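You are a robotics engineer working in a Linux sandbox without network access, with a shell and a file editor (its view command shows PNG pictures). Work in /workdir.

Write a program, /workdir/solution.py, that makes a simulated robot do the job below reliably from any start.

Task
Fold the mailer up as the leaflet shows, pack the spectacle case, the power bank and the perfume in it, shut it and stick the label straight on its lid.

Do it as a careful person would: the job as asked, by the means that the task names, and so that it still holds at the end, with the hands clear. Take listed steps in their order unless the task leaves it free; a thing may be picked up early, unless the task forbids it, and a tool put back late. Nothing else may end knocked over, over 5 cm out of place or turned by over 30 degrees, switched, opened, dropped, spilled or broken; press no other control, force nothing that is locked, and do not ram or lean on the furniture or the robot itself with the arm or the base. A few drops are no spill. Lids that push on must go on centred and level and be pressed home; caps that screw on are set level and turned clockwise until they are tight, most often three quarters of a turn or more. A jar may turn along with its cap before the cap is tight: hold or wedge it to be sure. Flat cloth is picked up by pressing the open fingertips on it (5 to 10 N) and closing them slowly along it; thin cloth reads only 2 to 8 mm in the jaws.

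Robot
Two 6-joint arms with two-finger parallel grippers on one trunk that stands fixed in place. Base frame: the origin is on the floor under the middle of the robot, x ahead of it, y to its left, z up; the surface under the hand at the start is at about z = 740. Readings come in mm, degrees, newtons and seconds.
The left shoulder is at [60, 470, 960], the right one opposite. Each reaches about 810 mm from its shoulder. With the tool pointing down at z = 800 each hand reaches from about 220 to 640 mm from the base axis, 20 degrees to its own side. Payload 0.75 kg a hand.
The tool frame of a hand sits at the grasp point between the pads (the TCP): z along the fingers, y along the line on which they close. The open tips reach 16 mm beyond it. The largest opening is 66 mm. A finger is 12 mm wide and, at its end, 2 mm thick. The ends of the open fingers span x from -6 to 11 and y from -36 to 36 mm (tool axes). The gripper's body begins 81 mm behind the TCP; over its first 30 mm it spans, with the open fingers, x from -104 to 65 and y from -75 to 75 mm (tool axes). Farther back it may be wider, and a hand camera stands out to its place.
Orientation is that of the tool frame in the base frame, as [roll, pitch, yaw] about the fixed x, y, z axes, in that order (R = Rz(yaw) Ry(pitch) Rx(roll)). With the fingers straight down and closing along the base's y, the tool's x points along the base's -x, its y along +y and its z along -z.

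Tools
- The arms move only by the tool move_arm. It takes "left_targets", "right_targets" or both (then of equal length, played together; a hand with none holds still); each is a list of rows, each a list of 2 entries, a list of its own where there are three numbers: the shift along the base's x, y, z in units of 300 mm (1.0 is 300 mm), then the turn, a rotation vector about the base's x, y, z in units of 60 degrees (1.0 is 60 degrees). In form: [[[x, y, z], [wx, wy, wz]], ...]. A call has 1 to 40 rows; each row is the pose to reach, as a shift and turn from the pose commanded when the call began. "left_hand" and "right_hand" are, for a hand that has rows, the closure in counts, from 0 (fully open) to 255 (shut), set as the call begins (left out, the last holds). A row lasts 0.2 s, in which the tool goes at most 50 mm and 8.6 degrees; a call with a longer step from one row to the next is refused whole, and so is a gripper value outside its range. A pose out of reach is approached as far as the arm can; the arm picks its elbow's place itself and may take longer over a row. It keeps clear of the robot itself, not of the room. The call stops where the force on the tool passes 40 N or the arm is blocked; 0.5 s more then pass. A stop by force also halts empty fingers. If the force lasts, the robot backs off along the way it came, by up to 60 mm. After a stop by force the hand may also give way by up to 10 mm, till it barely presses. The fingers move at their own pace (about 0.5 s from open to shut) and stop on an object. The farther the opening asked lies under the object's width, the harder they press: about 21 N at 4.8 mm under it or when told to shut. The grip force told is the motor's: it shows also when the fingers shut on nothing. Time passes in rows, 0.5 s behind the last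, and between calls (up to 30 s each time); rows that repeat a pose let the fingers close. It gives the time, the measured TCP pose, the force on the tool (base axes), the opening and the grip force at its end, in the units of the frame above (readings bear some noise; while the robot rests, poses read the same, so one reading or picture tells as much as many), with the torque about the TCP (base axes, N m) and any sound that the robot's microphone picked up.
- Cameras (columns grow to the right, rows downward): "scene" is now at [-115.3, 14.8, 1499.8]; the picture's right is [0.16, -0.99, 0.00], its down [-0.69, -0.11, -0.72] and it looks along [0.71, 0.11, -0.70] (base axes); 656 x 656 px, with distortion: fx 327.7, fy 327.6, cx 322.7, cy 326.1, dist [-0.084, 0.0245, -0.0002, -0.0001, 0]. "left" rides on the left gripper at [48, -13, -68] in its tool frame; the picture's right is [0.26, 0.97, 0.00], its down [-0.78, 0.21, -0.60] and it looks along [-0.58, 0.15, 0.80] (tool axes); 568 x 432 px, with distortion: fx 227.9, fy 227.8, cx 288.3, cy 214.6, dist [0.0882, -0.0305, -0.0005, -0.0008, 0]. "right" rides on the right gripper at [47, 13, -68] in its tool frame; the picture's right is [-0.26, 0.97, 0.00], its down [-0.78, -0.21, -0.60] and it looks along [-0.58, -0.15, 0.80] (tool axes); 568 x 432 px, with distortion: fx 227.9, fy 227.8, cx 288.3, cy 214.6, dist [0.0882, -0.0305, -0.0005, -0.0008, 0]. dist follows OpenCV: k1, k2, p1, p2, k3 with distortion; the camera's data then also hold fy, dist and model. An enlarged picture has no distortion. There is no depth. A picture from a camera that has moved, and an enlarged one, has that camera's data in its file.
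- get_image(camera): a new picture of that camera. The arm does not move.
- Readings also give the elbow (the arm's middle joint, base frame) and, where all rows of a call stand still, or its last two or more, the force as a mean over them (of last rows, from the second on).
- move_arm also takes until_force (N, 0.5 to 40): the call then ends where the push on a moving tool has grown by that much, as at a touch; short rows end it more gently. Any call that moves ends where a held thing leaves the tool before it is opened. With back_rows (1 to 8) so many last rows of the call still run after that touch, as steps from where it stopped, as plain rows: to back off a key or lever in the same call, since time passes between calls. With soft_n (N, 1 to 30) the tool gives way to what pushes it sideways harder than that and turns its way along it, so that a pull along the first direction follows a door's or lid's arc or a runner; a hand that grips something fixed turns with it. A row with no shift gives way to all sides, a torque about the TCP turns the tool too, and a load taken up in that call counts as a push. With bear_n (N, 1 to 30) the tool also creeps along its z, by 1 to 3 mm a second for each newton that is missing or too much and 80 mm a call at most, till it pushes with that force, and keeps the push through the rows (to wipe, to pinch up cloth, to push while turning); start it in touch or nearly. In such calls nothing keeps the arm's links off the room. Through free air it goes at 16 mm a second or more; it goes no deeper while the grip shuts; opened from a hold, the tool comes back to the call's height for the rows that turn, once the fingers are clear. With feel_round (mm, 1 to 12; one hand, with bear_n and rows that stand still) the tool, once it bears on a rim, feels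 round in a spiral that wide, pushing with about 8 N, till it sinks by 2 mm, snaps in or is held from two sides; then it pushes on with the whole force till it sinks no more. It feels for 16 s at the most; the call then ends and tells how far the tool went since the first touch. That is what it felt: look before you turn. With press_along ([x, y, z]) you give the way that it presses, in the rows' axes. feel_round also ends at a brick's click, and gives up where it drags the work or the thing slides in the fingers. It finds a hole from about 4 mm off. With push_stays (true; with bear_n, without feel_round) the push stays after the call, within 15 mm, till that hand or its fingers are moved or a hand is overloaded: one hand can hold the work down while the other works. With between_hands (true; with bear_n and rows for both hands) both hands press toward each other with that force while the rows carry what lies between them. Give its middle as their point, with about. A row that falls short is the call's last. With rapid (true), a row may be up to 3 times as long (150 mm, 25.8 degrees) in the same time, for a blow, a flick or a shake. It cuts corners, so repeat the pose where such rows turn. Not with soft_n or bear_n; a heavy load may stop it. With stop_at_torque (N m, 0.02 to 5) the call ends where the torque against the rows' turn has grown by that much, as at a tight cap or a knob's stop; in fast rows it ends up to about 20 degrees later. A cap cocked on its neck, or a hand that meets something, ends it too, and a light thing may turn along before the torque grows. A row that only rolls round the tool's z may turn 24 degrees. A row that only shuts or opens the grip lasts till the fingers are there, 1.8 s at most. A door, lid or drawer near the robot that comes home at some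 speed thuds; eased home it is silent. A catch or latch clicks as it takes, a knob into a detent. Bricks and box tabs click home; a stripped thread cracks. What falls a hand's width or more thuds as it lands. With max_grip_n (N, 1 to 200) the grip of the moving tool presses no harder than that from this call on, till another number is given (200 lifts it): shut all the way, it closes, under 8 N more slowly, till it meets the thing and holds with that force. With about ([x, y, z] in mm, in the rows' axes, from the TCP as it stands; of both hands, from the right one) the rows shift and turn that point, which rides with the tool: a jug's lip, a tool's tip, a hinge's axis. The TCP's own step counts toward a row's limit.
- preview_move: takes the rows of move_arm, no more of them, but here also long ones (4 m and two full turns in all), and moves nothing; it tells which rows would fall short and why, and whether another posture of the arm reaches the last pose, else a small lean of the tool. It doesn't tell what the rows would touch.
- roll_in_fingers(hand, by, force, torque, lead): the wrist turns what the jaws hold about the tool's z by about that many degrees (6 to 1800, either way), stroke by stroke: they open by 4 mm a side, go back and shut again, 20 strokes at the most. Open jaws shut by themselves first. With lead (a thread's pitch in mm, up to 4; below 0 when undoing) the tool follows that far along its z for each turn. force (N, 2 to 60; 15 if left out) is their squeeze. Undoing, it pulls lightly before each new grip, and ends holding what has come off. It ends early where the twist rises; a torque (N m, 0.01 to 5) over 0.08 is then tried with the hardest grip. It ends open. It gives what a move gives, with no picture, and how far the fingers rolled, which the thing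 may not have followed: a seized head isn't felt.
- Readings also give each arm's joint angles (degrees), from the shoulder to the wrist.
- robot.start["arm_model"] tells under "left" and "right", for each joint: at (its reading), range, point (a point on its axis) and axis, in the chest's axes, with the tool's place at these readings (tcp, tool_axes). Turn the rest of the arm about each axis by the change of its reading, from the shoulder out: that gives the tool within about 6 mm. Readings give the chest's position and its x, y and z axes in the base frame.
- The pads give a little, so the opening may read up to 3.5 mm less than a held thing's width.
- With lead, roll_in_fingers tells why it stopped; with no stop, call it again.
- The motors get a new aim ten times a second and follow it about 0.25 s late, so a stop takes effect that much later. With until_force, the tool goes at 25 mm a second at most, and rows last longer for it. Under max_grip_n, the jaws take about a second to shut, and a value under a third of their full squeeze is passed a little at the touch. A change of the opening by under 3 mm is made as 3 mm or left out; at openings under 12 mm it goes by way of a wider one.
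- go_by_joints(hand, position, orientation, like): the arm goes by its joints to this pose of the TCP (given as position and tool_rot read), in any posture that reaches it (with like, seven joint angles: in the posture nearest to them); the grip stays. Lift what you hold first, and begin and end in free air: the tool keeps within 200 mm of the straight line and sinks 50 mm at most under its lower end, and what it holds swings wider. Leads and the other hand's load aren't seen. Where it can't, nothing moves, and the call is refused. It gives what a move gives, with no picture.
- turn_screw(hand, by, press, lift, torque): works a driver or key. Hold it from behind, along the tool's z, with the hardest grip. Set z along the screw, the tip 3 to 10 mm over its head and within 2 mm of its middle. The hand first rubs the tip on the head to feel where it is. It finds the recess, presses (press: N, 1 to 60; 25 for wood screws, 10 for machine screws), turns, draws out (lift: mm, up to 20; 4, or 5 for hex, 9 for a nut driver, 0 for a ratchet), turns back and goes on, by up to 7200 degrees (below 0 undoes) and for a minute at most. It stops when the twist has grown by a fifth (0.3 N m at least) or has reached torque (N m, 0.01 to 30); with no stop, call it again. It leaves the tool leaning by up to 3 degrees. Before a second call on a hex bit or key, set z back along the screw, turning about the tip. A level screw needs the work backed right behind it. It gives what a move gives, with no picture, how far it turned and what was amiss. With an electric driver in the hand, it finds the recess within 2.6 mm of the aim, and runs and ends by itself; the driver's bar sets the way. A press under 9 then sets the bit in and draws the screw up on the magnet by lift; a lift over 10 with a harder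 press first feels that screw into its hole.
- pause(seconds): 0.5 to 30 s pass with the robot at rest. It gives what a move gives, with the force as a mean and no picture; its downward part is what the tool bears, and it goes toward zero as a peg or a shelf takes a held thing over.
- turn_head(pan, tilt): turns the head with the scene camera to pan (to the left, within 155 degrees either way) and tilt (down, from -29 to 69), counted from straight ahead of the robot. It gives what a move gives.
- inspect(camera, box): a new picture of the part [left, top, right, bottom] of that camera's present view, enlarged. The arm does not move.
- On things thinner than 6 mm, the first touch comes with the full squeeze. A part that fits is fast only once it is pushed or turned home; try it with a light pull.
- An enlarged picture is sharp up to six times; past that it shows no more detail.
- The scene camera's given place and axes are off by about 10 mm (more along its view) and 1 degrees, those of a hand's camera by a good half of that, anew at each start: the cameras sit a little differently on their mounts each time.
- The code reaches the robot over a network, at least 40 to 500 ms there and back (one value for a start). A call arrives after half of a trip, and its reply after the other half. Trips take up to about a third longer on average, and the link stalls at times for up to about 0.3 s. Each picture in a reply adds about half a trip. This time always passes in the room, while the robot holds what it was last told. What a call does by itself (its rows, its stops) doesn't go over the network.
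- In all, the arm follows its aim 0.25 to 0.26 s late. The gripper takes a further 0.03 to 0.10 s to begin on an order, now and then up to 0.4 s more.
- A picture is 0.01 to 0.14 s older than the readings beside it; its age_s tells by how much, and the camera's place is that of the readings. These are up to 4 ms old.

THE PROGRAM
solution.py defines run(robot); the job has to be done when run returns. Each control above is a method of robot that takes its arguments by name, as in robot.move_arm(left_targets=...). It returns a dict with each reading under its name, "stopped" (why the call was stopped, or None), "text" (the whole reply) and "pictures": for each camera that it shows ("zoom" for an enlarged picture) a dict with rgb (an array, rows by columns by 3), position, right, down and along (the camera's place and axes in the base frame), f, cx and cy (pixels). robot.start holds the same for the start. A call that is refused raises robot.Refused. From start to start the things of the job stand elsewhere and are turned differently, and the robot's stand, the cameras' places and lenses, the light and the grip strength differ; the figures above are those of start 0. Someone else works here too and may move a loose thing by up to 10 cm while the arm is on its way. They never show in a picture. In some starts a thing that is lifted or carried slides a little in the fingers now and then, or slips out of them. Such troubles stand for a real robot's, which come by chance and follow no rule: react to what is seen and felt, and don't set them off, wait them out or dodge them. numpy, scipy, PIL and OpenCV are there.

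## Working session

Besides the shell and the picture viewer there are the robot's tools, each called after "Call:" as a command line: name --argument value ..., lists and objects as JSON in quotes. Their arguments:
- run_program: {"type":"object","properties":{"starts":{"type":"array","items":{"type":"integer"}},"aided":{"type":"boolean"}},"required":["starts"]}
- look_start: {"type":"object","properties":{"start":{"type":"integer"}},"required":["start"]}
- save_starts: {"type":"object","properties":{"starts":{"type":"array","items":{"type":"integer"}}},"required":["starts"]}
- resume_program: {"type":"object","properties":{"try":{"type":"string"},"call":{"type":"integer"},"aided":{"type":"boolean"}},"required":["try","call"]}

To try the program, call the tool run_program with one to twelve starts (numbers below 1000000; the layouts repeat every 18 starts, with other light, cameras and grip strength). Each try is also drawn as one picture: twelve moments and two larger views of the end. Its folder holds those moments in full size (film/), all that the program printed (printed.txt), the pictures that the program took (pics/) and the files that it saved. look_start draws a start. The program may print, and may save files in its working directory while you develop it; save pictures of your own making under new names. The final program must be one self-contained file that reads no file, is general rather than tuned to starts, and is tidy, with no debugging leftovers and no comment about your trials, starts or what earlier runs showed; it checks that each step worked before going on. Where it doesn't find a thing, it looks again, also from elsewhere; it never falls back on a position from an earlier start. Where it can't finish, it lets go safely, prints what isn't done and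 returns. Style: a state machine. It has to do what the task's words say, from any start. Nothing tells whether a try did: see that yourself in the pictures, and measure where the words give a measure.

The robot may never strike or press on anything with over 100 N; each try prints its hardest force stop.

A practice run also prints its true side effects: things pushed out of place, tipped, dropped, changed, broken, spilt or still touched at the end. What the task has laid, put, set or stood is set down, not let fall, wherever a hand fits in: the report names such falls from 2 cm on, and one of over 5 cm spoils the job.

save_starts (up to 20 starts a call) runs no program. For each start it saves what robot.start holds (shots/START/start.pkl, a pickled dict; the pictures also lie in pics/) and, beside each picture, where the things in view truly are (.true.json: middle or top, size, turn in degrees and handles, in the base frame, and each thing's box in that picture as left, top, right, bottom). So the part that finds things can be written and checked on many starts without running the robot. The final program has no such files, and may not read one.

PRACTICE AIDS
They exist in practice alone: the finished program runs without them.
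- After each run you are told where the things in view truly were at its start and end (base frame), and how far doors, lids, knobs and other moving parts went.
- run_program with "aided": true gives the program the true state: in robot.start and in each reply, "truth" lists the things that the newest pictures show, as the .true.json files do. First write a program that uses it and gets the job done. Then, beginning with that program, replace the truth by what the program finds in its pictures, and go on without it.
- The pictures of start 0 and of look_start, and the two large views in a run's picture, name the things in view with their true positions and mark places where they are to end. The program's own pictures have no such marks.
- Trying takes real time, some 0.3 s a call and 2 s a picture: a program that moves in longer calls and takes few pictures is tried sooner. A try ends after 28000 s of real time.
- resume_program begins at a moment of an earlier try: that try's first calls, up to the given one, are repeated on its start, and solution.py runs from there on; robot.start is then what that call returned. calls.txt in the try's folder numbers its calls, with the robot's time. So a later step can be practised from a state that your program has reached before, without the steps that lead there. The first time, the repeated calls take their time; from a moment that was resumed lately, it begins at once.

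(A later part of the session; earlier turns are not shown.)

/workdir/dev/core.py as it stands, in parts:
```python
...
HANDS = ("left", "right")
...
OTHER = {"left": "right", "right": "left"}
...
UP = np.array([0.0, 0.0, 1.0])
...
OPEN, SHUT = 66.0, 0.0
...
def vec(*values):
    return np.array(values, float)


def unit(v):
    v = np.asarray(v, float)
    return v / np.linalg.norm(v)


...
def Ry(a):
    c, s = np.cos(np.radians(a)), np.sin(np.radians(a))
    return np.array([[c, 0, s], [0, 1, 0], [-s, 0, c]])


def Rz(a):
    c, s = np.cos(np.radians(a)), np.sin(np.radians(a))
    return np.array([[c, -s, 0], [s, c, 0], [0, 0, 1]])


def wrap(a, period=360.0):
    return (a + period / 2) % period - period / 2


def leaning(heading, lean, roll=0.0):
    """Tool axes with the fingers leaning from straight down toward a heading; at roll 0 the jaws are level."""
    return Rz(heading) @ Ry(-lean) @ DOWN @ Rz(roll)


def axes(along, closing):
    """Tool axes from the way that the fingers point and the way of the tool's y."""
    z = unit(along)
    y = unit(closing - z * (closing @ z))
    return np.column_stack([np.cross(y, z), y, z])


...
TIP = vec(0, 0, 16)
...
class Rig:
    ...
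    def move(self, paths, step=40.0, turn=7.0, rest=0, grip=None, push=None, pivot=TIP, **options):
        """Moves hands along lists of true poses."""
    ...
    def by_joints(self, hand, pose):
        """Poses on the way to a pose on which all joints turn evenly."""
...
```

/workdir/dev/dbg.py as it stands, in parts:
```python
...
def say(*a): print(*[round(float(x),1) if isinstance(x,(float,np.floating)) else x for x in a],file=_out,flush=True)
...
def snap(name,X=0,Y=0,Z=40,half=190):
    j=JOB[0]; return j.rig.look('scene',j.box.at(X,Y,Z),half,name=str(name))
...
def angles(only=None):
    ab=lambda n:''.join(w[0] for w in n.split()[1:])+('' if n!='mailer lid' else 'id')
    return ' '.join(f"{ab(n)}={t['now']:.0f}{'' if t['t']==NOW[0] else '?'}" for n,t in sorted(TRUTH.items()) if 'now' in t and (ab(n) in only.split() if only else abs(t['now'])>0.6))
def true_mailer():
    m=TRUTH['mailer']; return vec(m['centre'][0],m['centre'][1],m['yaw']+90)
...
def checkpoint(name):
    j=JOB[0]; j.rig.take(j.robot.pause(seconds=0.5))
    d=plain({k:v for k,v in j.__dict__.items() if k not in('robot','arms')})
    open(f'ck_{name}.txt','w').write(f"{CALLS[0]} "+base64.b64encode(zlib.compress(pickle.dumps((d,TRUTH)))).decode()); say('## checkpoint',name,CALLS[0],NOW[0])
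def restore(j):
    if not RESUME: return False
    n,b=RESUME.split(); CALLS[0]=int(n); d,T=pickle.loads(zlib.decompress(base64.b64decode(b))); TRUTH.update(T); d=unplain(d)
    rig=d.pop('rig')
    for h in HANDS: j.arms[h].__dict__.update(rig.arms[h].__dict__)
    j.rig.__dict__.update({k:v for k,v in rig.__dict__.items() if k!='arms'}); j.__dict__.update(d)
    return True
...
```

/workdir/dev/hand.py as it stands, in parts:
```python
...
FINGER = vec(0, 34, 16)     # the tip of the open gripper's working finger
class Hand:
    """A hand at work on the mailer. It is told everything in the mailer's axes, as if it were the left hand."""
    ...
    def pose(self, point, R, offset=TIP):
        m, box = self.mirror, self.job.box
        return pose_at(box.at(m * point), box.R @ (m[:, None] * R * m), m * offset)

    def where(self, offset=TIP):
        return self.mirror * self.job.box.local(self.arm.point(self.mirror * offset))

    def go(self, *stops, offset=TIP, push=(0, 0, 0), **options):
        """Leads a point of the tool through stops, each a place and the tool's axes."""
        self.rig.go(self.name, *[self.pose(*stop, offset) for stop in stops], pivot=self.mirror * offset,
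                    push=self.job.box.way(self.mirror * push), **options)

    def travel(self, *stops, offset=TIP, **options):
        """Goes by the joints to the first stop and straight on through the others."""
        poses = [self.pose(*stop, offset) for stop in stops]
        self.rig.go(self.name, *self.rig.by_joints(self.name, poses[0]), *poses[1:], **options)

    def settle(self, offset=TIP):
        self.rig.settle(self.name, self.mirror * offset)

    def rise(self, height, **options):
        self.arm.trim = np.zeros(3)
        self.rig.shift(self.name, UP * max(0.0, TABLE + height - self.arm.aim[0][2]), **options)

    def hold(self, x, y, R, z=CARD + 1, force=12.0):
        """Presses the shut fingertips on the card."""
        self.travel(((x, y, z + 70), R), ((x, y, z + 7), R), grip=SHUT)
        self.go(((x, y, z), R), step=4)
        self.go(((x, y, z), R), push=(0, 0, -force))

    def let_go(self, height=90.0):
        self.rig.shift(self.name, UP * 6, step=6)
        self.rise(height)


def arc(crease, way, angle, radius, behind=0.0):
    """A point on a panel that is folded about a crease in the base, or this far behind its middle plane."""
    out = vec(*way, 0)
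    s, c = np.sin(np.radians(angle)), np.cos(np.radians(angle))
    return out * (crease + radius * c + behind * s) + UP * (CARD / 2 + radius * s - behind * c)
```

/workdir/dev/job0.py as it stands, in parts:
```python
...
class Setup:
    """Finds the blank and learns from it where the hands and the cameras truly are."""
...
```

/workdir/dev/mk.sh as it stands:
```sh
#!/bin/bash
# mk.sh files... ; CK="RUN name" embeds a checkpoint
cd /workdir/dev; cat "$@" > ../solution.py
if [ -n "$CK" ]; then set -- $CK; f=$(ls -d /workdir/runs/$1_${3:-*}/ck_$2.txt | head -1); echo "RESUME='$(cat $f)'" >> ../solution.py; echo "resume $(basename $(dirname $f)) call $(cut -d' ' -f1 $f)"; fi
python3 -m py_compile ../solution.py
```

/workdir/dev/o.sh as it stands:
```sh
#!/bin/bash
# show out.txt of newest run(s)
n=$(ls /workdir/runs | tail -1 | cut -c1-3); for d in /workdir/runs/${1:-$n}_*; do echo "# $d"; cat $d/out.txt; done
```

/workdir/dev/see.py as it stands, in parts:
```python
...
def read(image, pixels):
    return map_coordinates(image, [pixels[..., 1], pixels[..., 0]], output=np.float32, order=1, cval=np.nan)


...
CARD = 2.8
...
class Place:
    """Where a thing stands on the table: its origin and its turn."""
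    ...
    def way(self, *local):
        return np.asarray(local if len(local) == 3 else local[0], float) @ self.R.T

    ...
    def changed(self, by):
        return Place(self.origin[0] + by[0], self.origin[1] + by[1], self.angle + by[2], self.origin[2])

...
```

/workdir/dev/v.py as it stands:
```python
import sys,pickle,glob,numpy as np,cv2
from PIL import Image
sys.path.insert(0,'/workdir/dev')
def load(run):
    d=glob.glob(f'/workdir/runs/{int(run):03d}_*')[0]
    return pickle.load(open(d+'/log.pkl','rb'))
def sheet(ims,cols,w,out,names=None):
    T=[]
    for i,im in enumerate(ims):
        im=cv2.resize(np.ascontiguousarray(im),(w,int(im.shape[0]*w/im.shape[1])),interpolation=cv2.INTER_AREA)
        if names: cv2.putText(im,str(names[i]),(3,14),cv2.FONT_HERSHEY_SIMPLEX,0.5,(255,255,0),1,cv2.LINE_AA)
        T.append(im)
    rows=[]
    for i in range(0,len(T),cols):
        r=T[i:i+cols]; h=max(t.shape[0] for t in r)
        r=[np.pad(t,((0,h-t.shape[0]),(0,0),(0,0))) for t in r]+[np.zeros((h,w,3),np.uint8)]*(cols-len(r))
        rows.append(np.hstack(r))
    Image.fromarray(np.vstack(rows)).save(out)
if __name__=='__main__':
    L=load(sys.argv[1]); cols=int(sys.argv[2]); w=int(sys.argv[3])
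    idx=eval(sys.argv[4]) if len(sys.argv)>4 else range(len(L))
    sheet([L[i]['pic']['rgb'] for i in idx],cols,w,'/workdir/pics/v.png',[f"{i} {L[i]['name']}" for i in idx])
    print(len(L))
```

```bash
cd /workdir/dev
cat > dev_st.py <<'E'
def st(tag,h,off=TIP,names=None,at=(40,0,70,250)):
    j=JOB[0]; snap(tag,*at); say(tag,h.where(off),'F',h.mirror*(j.box.R.T@h.arm.force),angles(names),true_mailer())
def cam(tag,h,off=TIP,box=(190,90,470,300),names=None):
    j=JOB[0]; r=j.robot.inspect(camera=h.name,box=list(box)); LOG.append(dict(name=str(tag),pic=r['pictures']['zoom']))
    say(tag,h.where(off),'F',h.mirror*(j.box.R.T@h.arm.force),angles(names),true_mailer())
def true_place():
    T=TRUTH; m=T['mailer']; c=np.array(m['centre'][:2]); a=m['yaw']+90; d=[]
    for n,(X,Y) in {'mailer left outer wall':(0,98),'mailer right outer wall':(0,-98),'mailer front wall':(-59,0),'mailer back wall':(59,0)}.items():
        if n in T and T[n]['t']==m['t']: p=np.array(T[n]['pivot'][:2])-c; d.append(wrap(np.degrees(np.arctan2(p[1],p[0])-np.arctan2(Y,X))-a))
    return vec(*c,a+np.clip(np.mean(d),-.5,.5) if d else a)
def truth_box(j):
    snap('truth',20,0,40,260); t=true_place()
    if not hasattr(j,'bias'): j.bias=vec(*j.box.origin[:2],j.box.angle)-t
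    j.box=Place(*(t+j.bias)); say('box',t+j.bias)
E
cat > e13.py <<'E'
@guarded
def run(robot):
    j=JOB[0]=Setup(robot); rig=j.rig; restore(j); truth_box(j)
    W,H=[Hand(j,n) for n in (HANDS if j.box.angle>=0 else HANDS[::-1])]
    H.hold(-10,-10,leaning(-60,35,-90),force=15); st('hold',H)
    R=lambda l,s,yaw=20: Rz(yaw)@Ry(l)@leaning(-90,s)
    n=vec(0.937,0.348,0); E=vec(223.4,108,0); R0=R(10,8)
    W.travel((E+6*n+UP*70,R0),(E+6*n+UP*10,R0),offset=FINGER,grip=OPEN); W.settle(FINGER)
    W.go((E+6*n+UP*1.5,R0),offset=FINGER,push=(0,0,-2),step=3); z=W.where(FINGER)[2]; cam('land',W,FINGER)
    W.go((E+2*n+UP*z,R0),offset=FINGER,push=-6*n-3*UP,step=3); cam('in',W,FINGER)
    P=lambda t,r=166.3: arc(59,(1,0),t,r)+vec(0,108.7,z-1.4)
    for t0,t1 in ((0,8),(8,20),(20,35),(35,50)):
        tm=np.radians(t1)
        W.go(*[(P(t),R(10-t*0.2,8+t*0.2)) for t in np.linspace(t0,t1,3)[1:]],offset=FINGER,push=(-5*np.cos(tm),-1.5,-4*np.sin(tm)),step=8); st(t1,W,FINGER)
    for t,r in ((60,158),(75,150),(90,148),(110,148)):
        W.go((arc(59,(1,0),t,r,2)+vec(0,112,0),R(0,20,10)),offset=FINGER,step=15); st(t,W,FINGER)
    for t in (90,70,50,40):
        W.go((arc(59,(1,0),t,148,2)+vec(0,112,0),R(0,20,10)),offset=FINGER,step=20)
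    st('back',W,FINGER)
    W.go((arc(59,(1,0),40,148,2)+vec(0,170,0),R(0,20,10)),offset=FINGER); H.let_go(); st('free',W,FINGER)
    checkpoint('up')
E
CK="013 cal start8" ./mk.sh core.py see.py model.py hand.py job0.py dbg.py dev_st.py e13.py
```

```text
resume 013_start8 call 43
```

Call:
resume_program --try "013_start8" --call 43 --aided true

```text
start 8: the program ran to its end; ended at 136 s after 37 calls; force stops 0; side effects: none; picture: runs/022_start8/film.png
truly, at the start (base frame, mm): mailer middle [331.0, 29.0, 741.0], turned -85.0 degrees; spectacle case middle [365.0, 404.0, 753.0], turned -94.0 degrees; mailer inside top [335.0, 29.0, 743.0], turned -85.0 degrees; power bank middle [522.0, 293.0, 750.0], turned -154.0 degrees; perfume middle [411.0, 292.0, 753.0], turned -17.0 degrees; label middle [397.0, -391.0, 815.0], turned -86.0 degrees; mailer left inner wall middle [315.0, 227.0, 741.0], turned to 0.0 degrees (shut 90.0, open 0.0); mailer right front ear middle [251.0, -99.0, 741.0], turned to -0.0 degrees (shut 90.0, open 0.0); mailer right outer wall middle [341.0, -101.0, 741.0], turned to -0.0 degrees (shut 90.0, open 0.0); mailer left wall top middle [318.0, 193.0, 741.0], turned to 0.0 degrees (shut 90.0, open 0.0); mailer front wall middle [241.0, 21.0, 741.0], turned to 0.0 degrees (shut 90.0, open 0.0); mailer left back ear middle [410.0, 156.0, 741.0], turned to 0.0 degrees (shut 90.0, open 0.0); mailer right wall top middle [343.0, -136.0, 741.0], turned to 0.0 degrees (shut 90.0, open 0.0); mailer left lid wing middle [501.0, 153.0, 741.0], turned to 0.0 degrees (shut 90.0, open 0.0); mailer right inner wall middle [346.0, -170.0, 741.0], turned to 0.0 degrees (shut 90.0, open 0.0); mailer left outer wall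 middle [320.0, 158.0, 741.0], turned to -0.0 degrees (shut 90.0, open 0.0)
truly, at the end (base frame, mm): mailer middle [329.0, 27.0, 742.0], turned -85.0 degrees; spectacle case middle [365.0, 404.0, 753.0], turned -94.0 degrees; mailer inside top [333.0, 28.0, 743.0], turned -85.0 degrees; power bank middle [522.0, 293.0, 750.0], turned -154.0 degrees; perfume middle [411.0, 292.0, 753.0], turned -17.0 degrees; label middle [397.0, -391.0, 815.0], turned -86.0 degrees; mailer front wall middle [239.0, 20.0, 742.0], turned to 0.0 degrees (shut 90.0, open 0.0); mailer left lid wing middle [499.0, 153.0, 742.0], turned to 0.7 degrees (shut 90.0, open 0.0); mailer left back ear middle [407.0, 156.0, 742.0], turned to -0.0 degrees (shut 90.0, open 0.0); mailer back wall middle [419.0, 35.0, 742.0], turned to 0.3 degrees (shut 90.0, open 0.0); mailer left outer wall middle [318.0, 157.0, 742.0], turned to 0.3 degrees (shut 90.0, open 0.0); mailer right outer wall middle [340.0, -102.0, 742.0], turned to 0.0 degrees (shut 90.0, open 0.0); mailer left front ear middle [230.0, 140.0, 742.0], turned to 0.0 degrees (shut 90.0, open 0.0); mailer right front ear middle [251.0, -101.0, 742.0], turned to 0.0 degrees (shut 90.0, open 0.0); mailer left wall top middle [315.0, 192.0, 742.0], turned to -0.0 degrees (shut 90.0, open 0.0); mailer left inner wall middle [312.0, 226.0, 742.0], turned to -0.0 degrees (shut 90.0, open 0.0)
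truly, parts that move: mailer left inner wall turns from 90 (shut) to 0 (open) degrees: 0 at the start, 0 to 0 on the way, -0 at the end; mailer right front ear turns from 90 (shut) to 0 (open) degrees: -0 at the start, -0 to -0 on the way, 0 at the end; mailer right outer wall turns from 90 (shut) to 0 (open) degrees: -0 at the start, -0 to -0 on the way, 0 at the end; mailer left wall top turns from 90 (shut) to 0 (open) degrees: 0 at the start, 0 to 0 on the way, -0 at the end; mailer front wall turns from 90 (shut) to 0 (open) degrees: 0 at the start, 0 to 0 on the way, 0 at the end; mailer left back ear turns from 90 (shut) to 0 (open) degrees: 0 at the start, 0 to 0 on the way, -0 at the end; mailer right wall top turns from 90 (shut) to 0 (open) degrees: 0 at the start, 0 to 0 on the way, -0 at the end; mailer left lid wing turns from 90 (shut) to 0 (open) degrees: 0 at the start, 0 to 6.7 on the way, 0.7 at the end
```

```bash
cd /workdir/dev; ./o.sh; python3 v.py $(ls ../runs | tail -1 | cut -c1-3) 5 300
```

```text
# /workdir/runs/022_start8
box [334.1  31.1   5.3]
hold [ -8.8 -11.6   2.9] F [-0.8  2.9 19. ]  [331.  29.   4.]
land [228.3 110.8   3.9] F [-3.   2.6  8.9]  [331.  29.   4.]
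in [226.9 109.7   4.3] F [ 7.6 -0.1  3.8]  [331.  29.   4.]
8 [221.9 108.1  20.9] F [11.3 -4.4 -2.3] bw=4 llw=1 lid=3 [330.  29.   5.]
20 [212.9 109.1  55. ] F [10.8 -4.2 -1.7] bw=11 llw=7 lid=10 [330.  29.   5.]
35 [181.2  99.3  88.5] F [ 4.5 -3.9 -1.3] llw=1 [330.  29.   5.]
50 [154.2 102.4 120.4] F [ 2.9 -3.5 -1.1] llw=1 [330.  29.   5.]
60 [140.4 111.  134.6] F [ 3.1 -4.1 -1.3] llw=1 [330.  29.   5.]
75 [100.7 112.8 142.7] F [ 3.9 -3.  -0.2] llw=1? [330.  29.   5.]
90 [ 60.3 112.6 146.8] F [ 2.1 -2.5 -0.9] llw=1? [330.  29.   5.]
110 [ 10.6 112.5 138.5] F [ 3.2 -3.4 -1.2] llw=1? [330.  29.   5.]
back [173.4 112.2  93.8] F [-3.   1.7  0.5] llw=1 [330.  29.   5.]
free [172.2 171.6  92.8] F [ 3.4 -0.9 -0.9] llw=1 [329.  27.   5.]
## checkpoint up 80 135.4
real 68 robot 135.4 calls 80
14
```

View /workdir/pics/v.png

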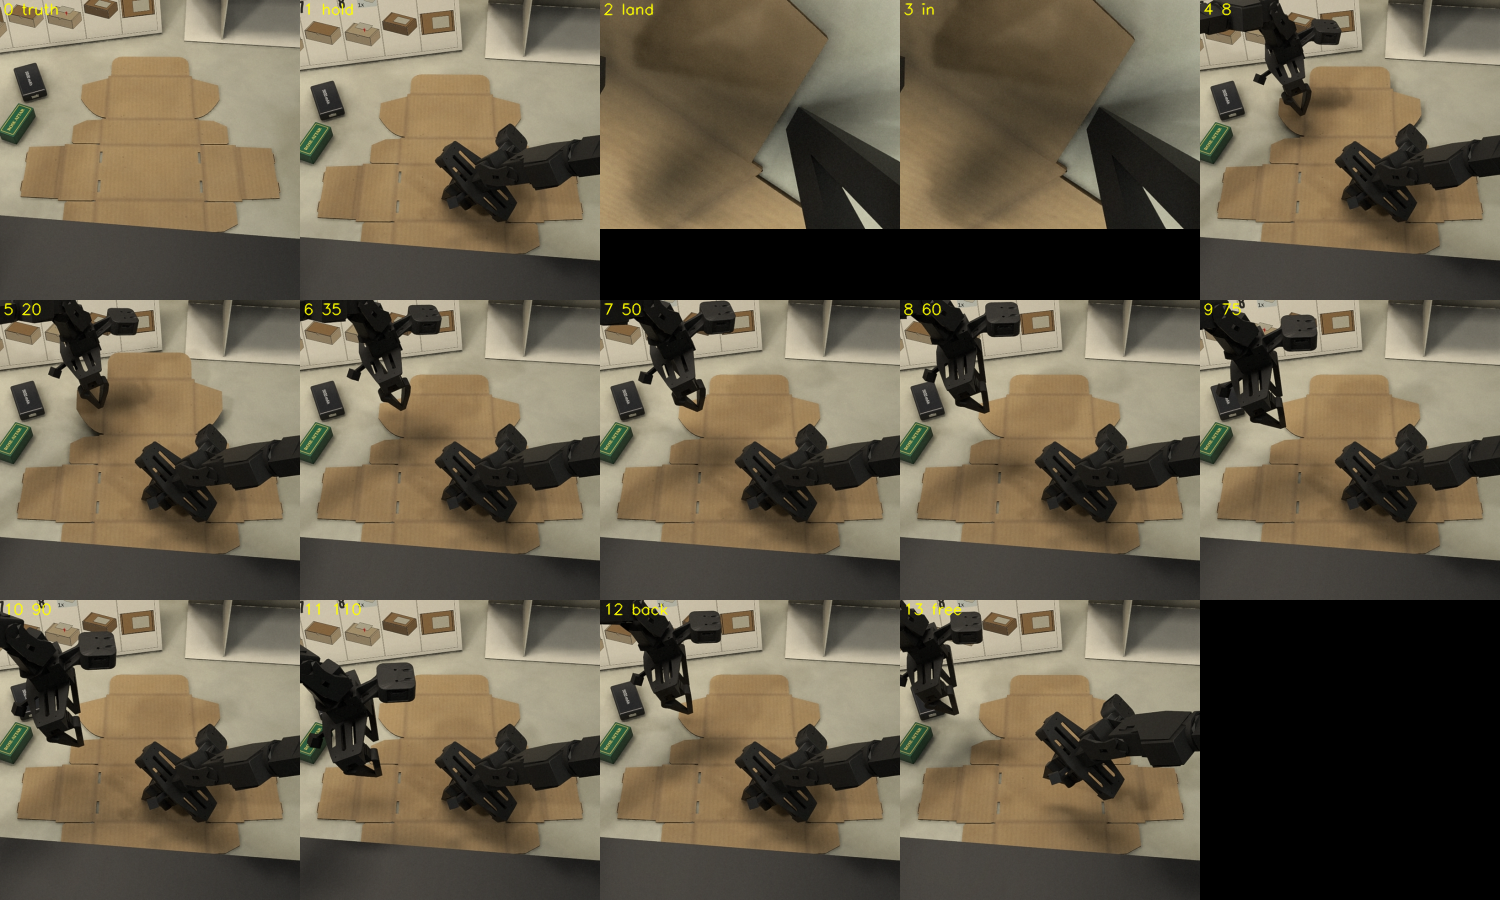

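```bash
cd /workdir/dev; cat > e14.py <<'E'
def drag(j,goal,force=7.0,mu=0.25):
    rig=j.rig; hands=[Hand(j,n) for n in HANDS]; start=j.box
    R=leaning(-60,12,0); spot=vec(10,130,CARD+1)
    over={h.name:[*rig.by_joints(h.name,h.pose(spot+UP*70,R))] for h in hands}
    rig.move(over,grip={n:SHUT for n in HANDS})
    rig.move({h.name:[h.pose(spot+UP*6,R)] for h in hands})
    rig.move({h.name:[h.pose(spot,R)] for h in hands},step=4)
    rig.move({h.name:[h.pose(spot,R)] for h in hands},push={n:-force*UP for n in HANDS})
    for h in hands: say(' down',h.where(),h.arm.force)
    by=vec(*(goal.origin-start.origin)[:2],goal.angle-start.angle)
    paths={n:[] for n in HANDS}
    for t in np.linspace(0,1,5)[1:]:
        j.box=start.changed(by*t)
        for h in hands: paths[h.name].append(h.pose(spot,R))
    push={h.name:-force*UP+mu*force*unit(paths[h.name][-1][0]-h.arm.aim[0]) for h in hands}
    rig.move(paths,step=10,push=push)
    for h in hands: say(' there',h.where(),h.arm.force)
    rig.move({h.name:[h.pose(spot,R)] for h in hands},push={n:-force*UP for n in HANDS})
    rig.move({h.name:[h.pose(spot+UP*5,R)] for h in hands},step=5)
    rig.move({h.name:[h.pose(spot+vec(0,40,90),R)] for h in hands})
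    truth_box(j)
@guarded
def run(robot):
    j=JOB[0]=Setup(robot); rig=j.rig; restore(j); truth_box(j)
    drag(j,Place(310,10,15))
    W,H=[Hand(j,n) for n in HANDS]
    H.hold(10,-10,leaning(-60,35,-90),force=15); st('hold',H)
    R=lambda t,l=12: Ry(-t)@Rz(20)@Ry(l)@leaning(-90,0)
    n=vec(0.937,0.348,0); E=vec(224.1,106,0); R0=R(0)
    W.travel((E+6*n+UP*70,R0),(E+6*n+UP*10,R0),offset=FINGER,grip=OPEN); W.settle(FINGER)
    checkpoint('a')
    W.go((E+6*n+UP*1.5,R0),offset=FINGER,push=(0,0,-2),step=3); z=W.where(FINGER)[2]; cam('land',W,FINGER)
    W.go((E+2*n+UP*z,R0),offset=FINGER,push=-6*n-3*UP,step=3); cam('in',W,FINGER)
    P=lambda t,r=167: arc(59,(1,0),t,r)+vec(0,106.7,z-1.4)
    W.go(*[(P(t),R(t)) for t in np.linspace(0,32,9)[1:]],offset=FINGER,push=Ry(-32)@vec(-4,-1,1),step=12); st(32,W,FINGER); cam('top',W,FINGER)
    W.go((P(32,190),R(20)),offset=FINGER,step=10); st('free',W,FINGER)
    checkpoint('b')
E
CK="013 cal start8" ./mk.sh core.py see.py model.py hand.py job0.py dbg.py dev_st.py e14.py
```

```text
resume 013_start8 call 43
```

Call:
resume_program --try "013_start8" --call 43 --aided true

```text
start 8: the program ran to its end; ended at 129 s after 29 calls; force stops 0; side effects: lp box is still touched; picture: runs/023_start8/film.png
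truly, at the start (base frame, mm): mailer middle [331.0, 29.0, 741.0], turned -85.0 degrees; spectacle case middle [365.0, 404.0, 753.0], turned -94.0 degrees; mailer inside top [335.0, 29.0, 743.0], turned -85.0 degrees; power bank middle [522.0, 293.0, 750.0], turned -154.0 degrees; perfume middle [411.0, 292.0, 753.0], turned -17.0 degrees; label middle [397.0, -391.0, 815.0], turned -86.0 degrees; mailer left inner wall middle [315.0, 227.0, 741.0], turned to 0.0 degrees (shut 90.0, open 0.0); mailer right front ear middle [251.0, -99.0, 741.0], turned to -0.0 degrees (shut 90.0, open 0.0); mailer right outer wall middle [341.0, -101.0, 741.0], turned to -0.0 degrees (shut 90.0, open 0.0); mailer left wall top middle [318.0, 193.0, 741.0], turned to 0.0 degrees (shut 90.0, open 0.0); mailer front wall middle [241.0, 21.0, 741.0], turned to 0.0 degrees (shut 90.0, open 0.0); mailer left back ear middle [410.0, 156.0, 741.0], turned to 0.0 degrees (shut 90.0, open 0.0); mailer right wall top middle [343.0, -136.0, 741.0], turned to 0.0 degrees (shut 90.0, open 0.0); mailer left lid wing middle [501.0, 153.0, 741.0], turned to 0.0 degrees (shut 90.0, open 0.0); mailer right inner wall middle [346.0, -170.0, 741.0], turned to 0.0 degrees (shut 90.0, open 0.0); mailer left outer wall middle [320.0, 158.0, 741.0], turned to -0.0 degrees (shut 90.0, open 0.0)
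truly, at the end (base frame, mm): mailer middle [313.0, 13.0, 741.0], turned -78.0 degrees; spectacle case middle [365.0, 404.0, 753.0], turned -94.0 degrees; mailer inside top [317.0, 14.0, 743.0], turned -78.0 degrees; power bank middle [522.0, 293.0, 750.0], turned -154.0 degrees; perfume middle [411.0, 292.0, 753.0], turned -17.0 degrees; label middle [397.0, -391.0, 815.0], turned -86.0 degrees; mailer back wall middle [402.0, 32.0, 742.0], turned to 0.5 degrees (shut 90.0, open 0.0); mailer front wall middle [224.0, -5.0, 742.0], turned to 0.0 degrees (shut 90.0, open 0.0); mailer left lid wing middle [467.0, 158.0, 742.0], turned to 1.0 degrees (shut 90.0, open 0.0); mailer right outer wall middle [339.0, -114.0, 742.0], turned to 0.0 degrees (shut 90.0, open 0.0); mailer left outer wall middle [286.0, 140.0, 742.0], turned to 0.0 degrees (shut 90.0, open 0.0); mailer right back ear middle [425.0, -87.0, 742.0], turned to 0.0 degrees (shut 90.0, open 0.0); mailer left back ear middle [376.0, 150.0, 742.0], turned to 0.0 degrees (shut 90.0, open 0.0); mailer lid middle [489.0, 50.0, 742.0], turned to -0.7 degrees (shut 90.0, open 0.0); mailer right front ear middle [250.0, -124.0, 742.0], turned to 0.0 degrees (shut 90.0, open 0.0); mailer left front ear middle [201.0, 114.0, 742.0], turned to 0.0 degrees (shut 90.0, open 0.0)
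truly, parts that move: mailer left inner wall turns from 90 (shut) to 0 (open) degrees: 0 at the start, 0 to 0 on the way, -0 at the end; mailer right front ear turns from 90 (shut) to 0 (open) degrees: -0 at the start, -0 to -0 on the way, 0 at the end; mailer right outer wall turns from 90 (shut) to 0 (open) degrees: -0 at the start, -0 to -0 on the way, 0 at the end; mailer left wall top turns from 90 (shut) to 0 (open) degrees: 0 at the start, 0 to 0.2 on the way, 0.2 at the end; mailer front wall turns from 90 (shut) to 0 (open) degrees: 0 at the start, 0 to 0 on the way, 0 at the end; mailer left back ear turns from 90 (shut) to 0 (open) degrees: 0 at the start, 0 to 0 on the way, 0 at the end; mailer right wall top turns from 90 (shut) to 0 (open) degrees: 0 at the start, 0 to 0.2 on the way, 0.2 at the end; mailer left lid wing turns from 90 (shut) to 0 (open) degrees: 0 at the start, 0 to 1 on the way, 1 at the end
```

```bash
cd /workdir/dev; ./o.sh; python3 v.py $(ls ../runs | tail -1 | cut -c1-3) 4 330
```

```text
# /workdir/runs/023_start8
box [334.1  31.1   5.3]
 down [  9.8 131.5   4.9] [-2.4  3.2 18.6]
 down [  7.7 130.    5.5] [-4.1 -5.2 20.4]
 there [ 14.7 133.    5.3] [4.6 0.2 6. ]
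 there [  9.4 127.3   5.8] [2.6 4.2 7.9]
box [315.1  14.1  12.4]
hold [10.6 -9.5  3.7] F [-1.6  4.4 19.1]  [313.  13.  12.]
## checkpoint a 62 117.6
land [228.6 108.5   2.8] F [-3.6  5.2  1.9]  [313.  13.  12.]
in [225.3 107.    2.8] F [11.3 -1.3  0.6]  [313.  13.  12.]
32 [186.   96.7  87.6] F [ 2.8 -3.7 -1.8] llw=1 lid=-1 [313.  13.  12.]
top [186.   96.7  87.6] F [ 2.8 -3.7 -1.8] llw=1 lid=-1 [313.  13.  12.]
free [220.  104.7 107.4] F [-3.1  3.7  1. ] llw=1 lid=-1 [313.  13.  12.]
## checkpoint b 72 128.7
real 54 robot 128.7 calls 72
8
```

View /workdir/pics/v.png

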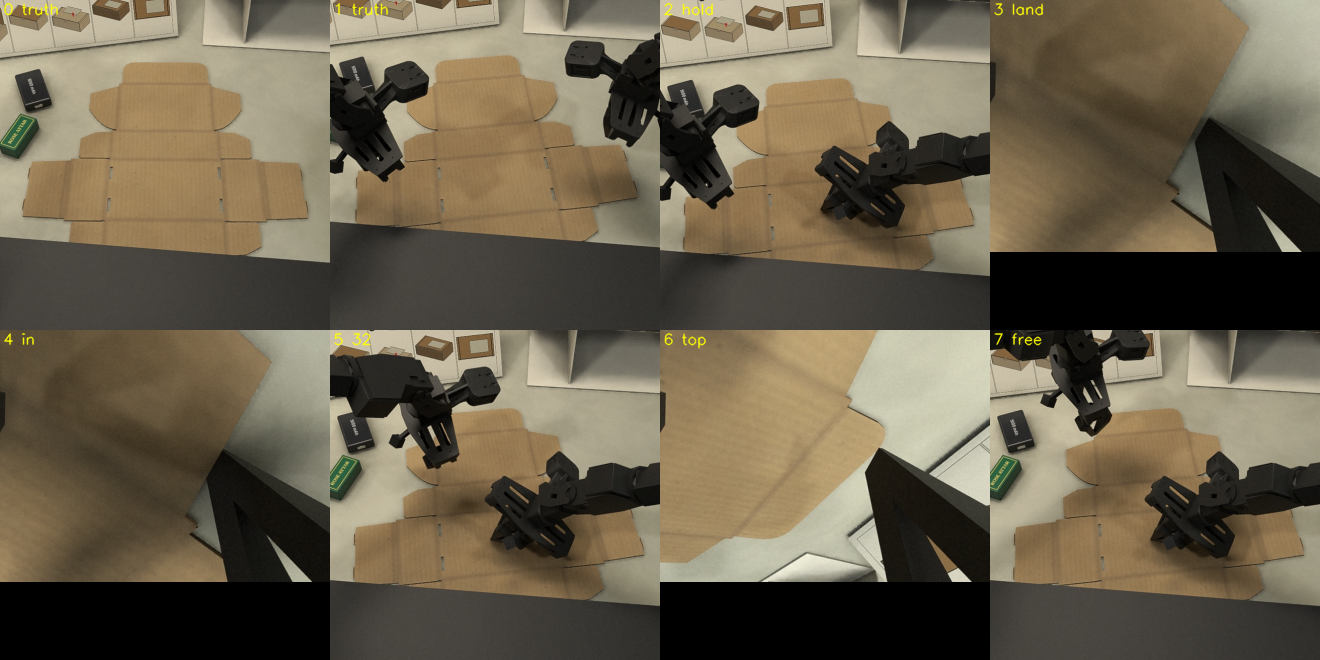

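```bash
cd /workdir/dev; python3 - <<'E'
import re
s=open('hand.py').read()
s=s.replace('''    def go(self, *stops, offset=TIP, push=(0, 0, 0), **options):
        """Leads a point of the tool through stops, each a place and the tool's axes."""
        self.rig.go(self.name, *[self.pose(*stop, offset) for stop in stops], pivot=self.mirror * offset,
                    push=self.job.box.way(self.mirror * push), **options)
''','''    def go(self, *stops, offset=TIP, push=(0, 0, 0), braced=0.0, grip=None, **options):
        """Leads a point of the tool through stops, each a place and the tool's axes. With braced, the other hand
        pushes back with that share of the level push."""
        paths = {self.name: [self.pose(*stop, offset) for stop in stops]}
        pushes = {self.name: self.job.box.way(self.mirror * push)}
        if braced:
            other = self.rig.arms[OTHER[self.name]]
            paths[other.hand] = [other.aim]
            pushes[other.hand] = np.r_[-braced * pushes[self.name][:2], other.push[2]]
        self.rig.move(paths, pivot=self.mirror * offset, push=pushes, grip=None if grip is None else {self.name: grip},
                      **options)
''')
open('hand.py','w').write(s)
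E
cat > e15.py <<'E'
@guarded
def run(robot):
    j=JOB[0]=Setup(robot); rig=j.rig; restore(j)
    W,H=[Hand(j,n) for n in HANDS]
    W.rise(120); H.let_go(); truth_box(j)
    H.hold(-15,-85,leaning(-50,35,-90),force=15); st('hold',H)
    R=lambda t,l=15: Ry(l-0.5*t)@leaning(-90,0)
    n=vec(1,0,0); E=vec(119.3,109,0); R0=R(0); N=13
    W.travel((E+5*n+UP*70,R0),(E+5*n+UP*10,R0),offset=FINGER,grip=OPEN); W.settle(FINGER)
    W.go((E+5*n+UP*1.5,R0),offset=FINGER,push=(0,0,-2),step=3); z=W.where(FINGER)[2]; cam('land',W,FINGER)
    W.go((E+1*n+UP*z,R0),offset=FINGER,push=-N*n-3*UP,step=3,braced=0.7); cam('in',W,FINGER); say(H.where(),H.arm.force)
    P=lambda t,r=61.5: arc(59,(1,0),t,r)+vec(0,E[1],z-1.4)
    for a,b in ((0,12),(12,28)):
        W.go(*[(P(t),R(t)) for t in np.linspace(a,b,4)[1:]],offset=FINGER,push=Ry(-b)@vec(-N,0,3),step=4,braced=0.7); cam(b,W,FINGER); say(H.where(),H.arm.force)
    st('top',W,FINGER)
    W.go((P(28),R(20)),offset=FINGER,braced=0.7); W.go((P(28)+vec(5,10,0),R(20)),(P(28)+vec(5,70,0),R(20)),offset=FINGER,step=10); st('free',W,FINGER)
    checkpoint('b')
E
CK="023 a start8" ./mk.sh core.py see.py model.py hand.py job0.py dbg.py dev_st.py e15.py
```

```text
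resume 023_start8 call 62
```

Call:
resume_program --try "023_start8" --call 62 --aided true

```text
start 8: the program ran to its end; ended at 152 s after 25 calls; force stops 0; side effects: lp box is still touched; picture: runs/024_start8/film.png
truly, at the start (base frame, mm): mailer middle [331.0, 29.0, 741.0], turned -85.0 degrees; spectacle case middle [365.0, 404.0, 753.0], turned -94.0 degrees; mailer inside top [335.0, 29.0, 743.0], turned -85.0 degrees; power bank middle [522.0, 293.0, 750.0], turned -154.0 degrees; perfume middle [411.0, 292.0, 753.0], turned -17.0 degrees; label middle [397.0, -391.0, 815.0], turned -86.0 degrees; mailer left inner wall middle [315.0, 227.0, 741.0], turned to 0.0 degrees (shut 90.0, open 0.0); mailer right front ear middle [251.0, -99.0, 741.0], turned to -0.0 degrees (shut 90.0, open 0.0); mailer right outer wall middle [341.0, -101.0, 741.0], turned to -0.0 degrees (shut 90.0, open 0.0); mailer left wall top middle [318.0, 193.0, 741.0], turned to 0.0 degrees (shut 90.0, open 0.0); mailer front wall middle [241.0, 21.0, 741.0], turned to 0.0 degrees (shut 90.0, open 0.0); mailer left back ear middle [410.0, 156.0, 741.0], turned to 0.0 degrees (shut 90.0, open 0.0); mailer right wall top middle [343.0, -136.0, 741.0], turned to 0.0 degrees (shut 90.0, open 0.0); mailer left lid wing middle [501.0, 153.0, 741.0], turned to 0.0 degrees (shut 90.0, open 0.0); mailer right inner wall middle [346.0, -170.0, 741.0], turned to 0.0 degrees (shut 90.0, open 0.0); mailer left outer wall middle [320.0, 158.0, 741.0], turned to -0.0 degrees (shut 90.0, open 0.0)
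truly, at the end (base frame, mm): mailer middle [315.0, 14.0, 741.0], turned -76.0 degrees; spectacle case middle [365.0, 404.0, 753.0], turned -94.0 degrees; power bank middle [522.0, 293.0, 750.0], turned -154.0 degrees; perfume middle [411.0, 292.0, 753.0], turned -17.0 degrees; mailer left outer wall middle [284.0, 140.0, 742.0], turned to 0.0 degrees (shut 90.0, open 0.0); mailer left back ear middle [372.0, 153.0, 744.0], turned to 5.1 degrees (shut 90.0, open 0.0); mailer left front ear middle [199.0, 110.0, 742.0], turned to 0.0 degrees (shut 90.0, open 0.0); mailer left wall top middle [275.0, 174.0, 742.0], turned to 0.2 degrees (shut 90.0, open 0.0); mailer left inner wall middle [267.0, 207.0, 742.0], turned to -0.0 degrees (shut 90.0, open 0.0); mailer front wall middle [228.0, -8.0, 742.0], turned to 0.0 degrees (shut 90.0, open 0.0); mailer left lid wing middle [463.0, 165.0, 745.0], turned to -0.0 degrees (shut 90.0, open 0.0); mailer back wall middle [403.0, 36.0, 742.0], turned to 1.2 degrees (shut 90.0, open 0.0); mailer lid middle [489.0, 58.0, 745.0], turned to 0.5 degrees (shut 90.0, open 0.0); mailer right outer wall middle [347.0, -112.0, 741.0], turned to -0.0 degrees (shut 90.0, open 0.0); mailer right front ear middle [258.0, -125.0, 742.0], turned to 0.0 degrees (shut 90.0, open 0.0); mailer right back ear middle [431.0, -82.0, 742.0], turned to 0.0 degrees (shut 90.0, open 0.0)
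truly, parts that move: mailer left inner wall turns from 90 (shut) to 0 (open) degrees: 0 at the start, 0 to 0 on the way, -0 at the end; mailer right front ear turns from 90 (shut) to 0 (open) degrees: -0 at the start, -0 to -0 on the way, 0 at the end; mailer right outer wall turns from 90 (shut) to 0 (open) degrees: -0 at the start, -0 to -0 on the way, -0 at the end; mailer left wall top turns from 90 (shut) to 0 (open) degrees: 0 at the start, 0 to 0.2 on the way, 0.2 at the end; mailer front wall turns from 90 (shut) to 0 (open) degrees: 0 at the start, 0 to 0 on the way, 0 at the end; mailer left back ear turns from 90 (shut) to 0 (open) degrees: 0 at the start, 0 to 15.3 on the way, 5.1 at the end; mailer right wall top turns from 90 (shut) to 0 (open) degrees: 0 at the start, 0 to 0.2 on the way, 0.2 at the end; mailer left lid wing turns from 90 (shut) to 0 (open) degrees: 0 at the start, 0 to 0 on the way, -0 at the end
```

```bash
cd /workdir/dev; ./o.sh; python3 v.py $(ls ../runs | tail -1 | cut -c1-3) 4 330
```

```text
# /workdir/runs/024_start8
box [316.1  14.1  12.2]
hold [-14.1 -85.6   3. ] F [-1.   2.6 18.8]  [313.  13.  12.]
land [123.8 111.7   1.7] F [-1.7  2.9  5.6]  [313.  13.  12.]
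in [119.2 110.5   1.9] F [13.4 -2.1  3.3]  [313.  13.  12.]
[-13.5 -86.3   3.6] [-10.7  -3.8  17.7]
12 [118.  113.2  10.5] F [14.1 -4.7 -3.6] bw=7 lbe=7 [314.  13.  13.]
[-13.4 -86.    2.7] [-8.9 -3.2 16.2]
28 [114.1 116.4  22.5] F [13.8 -2.6 -2.9] bw=16 lbe=15 [315.  14.  14.]
[-13.5 -86.1   2.7] [-8.2 -3.1 16.5]
top [114.1 116.4  22.5] F [13.8 -2.6 -2.9] bw=16 lbe=15 [315.  14.  14.]
free [119.4 181.5  29.5] F [ 2.9 -4.  -1.8] bw=1 lbe=5 [315.  14.  14.]
## checkpoint b 87 151.8
real 46 robot 151.8 calls 87
8
```

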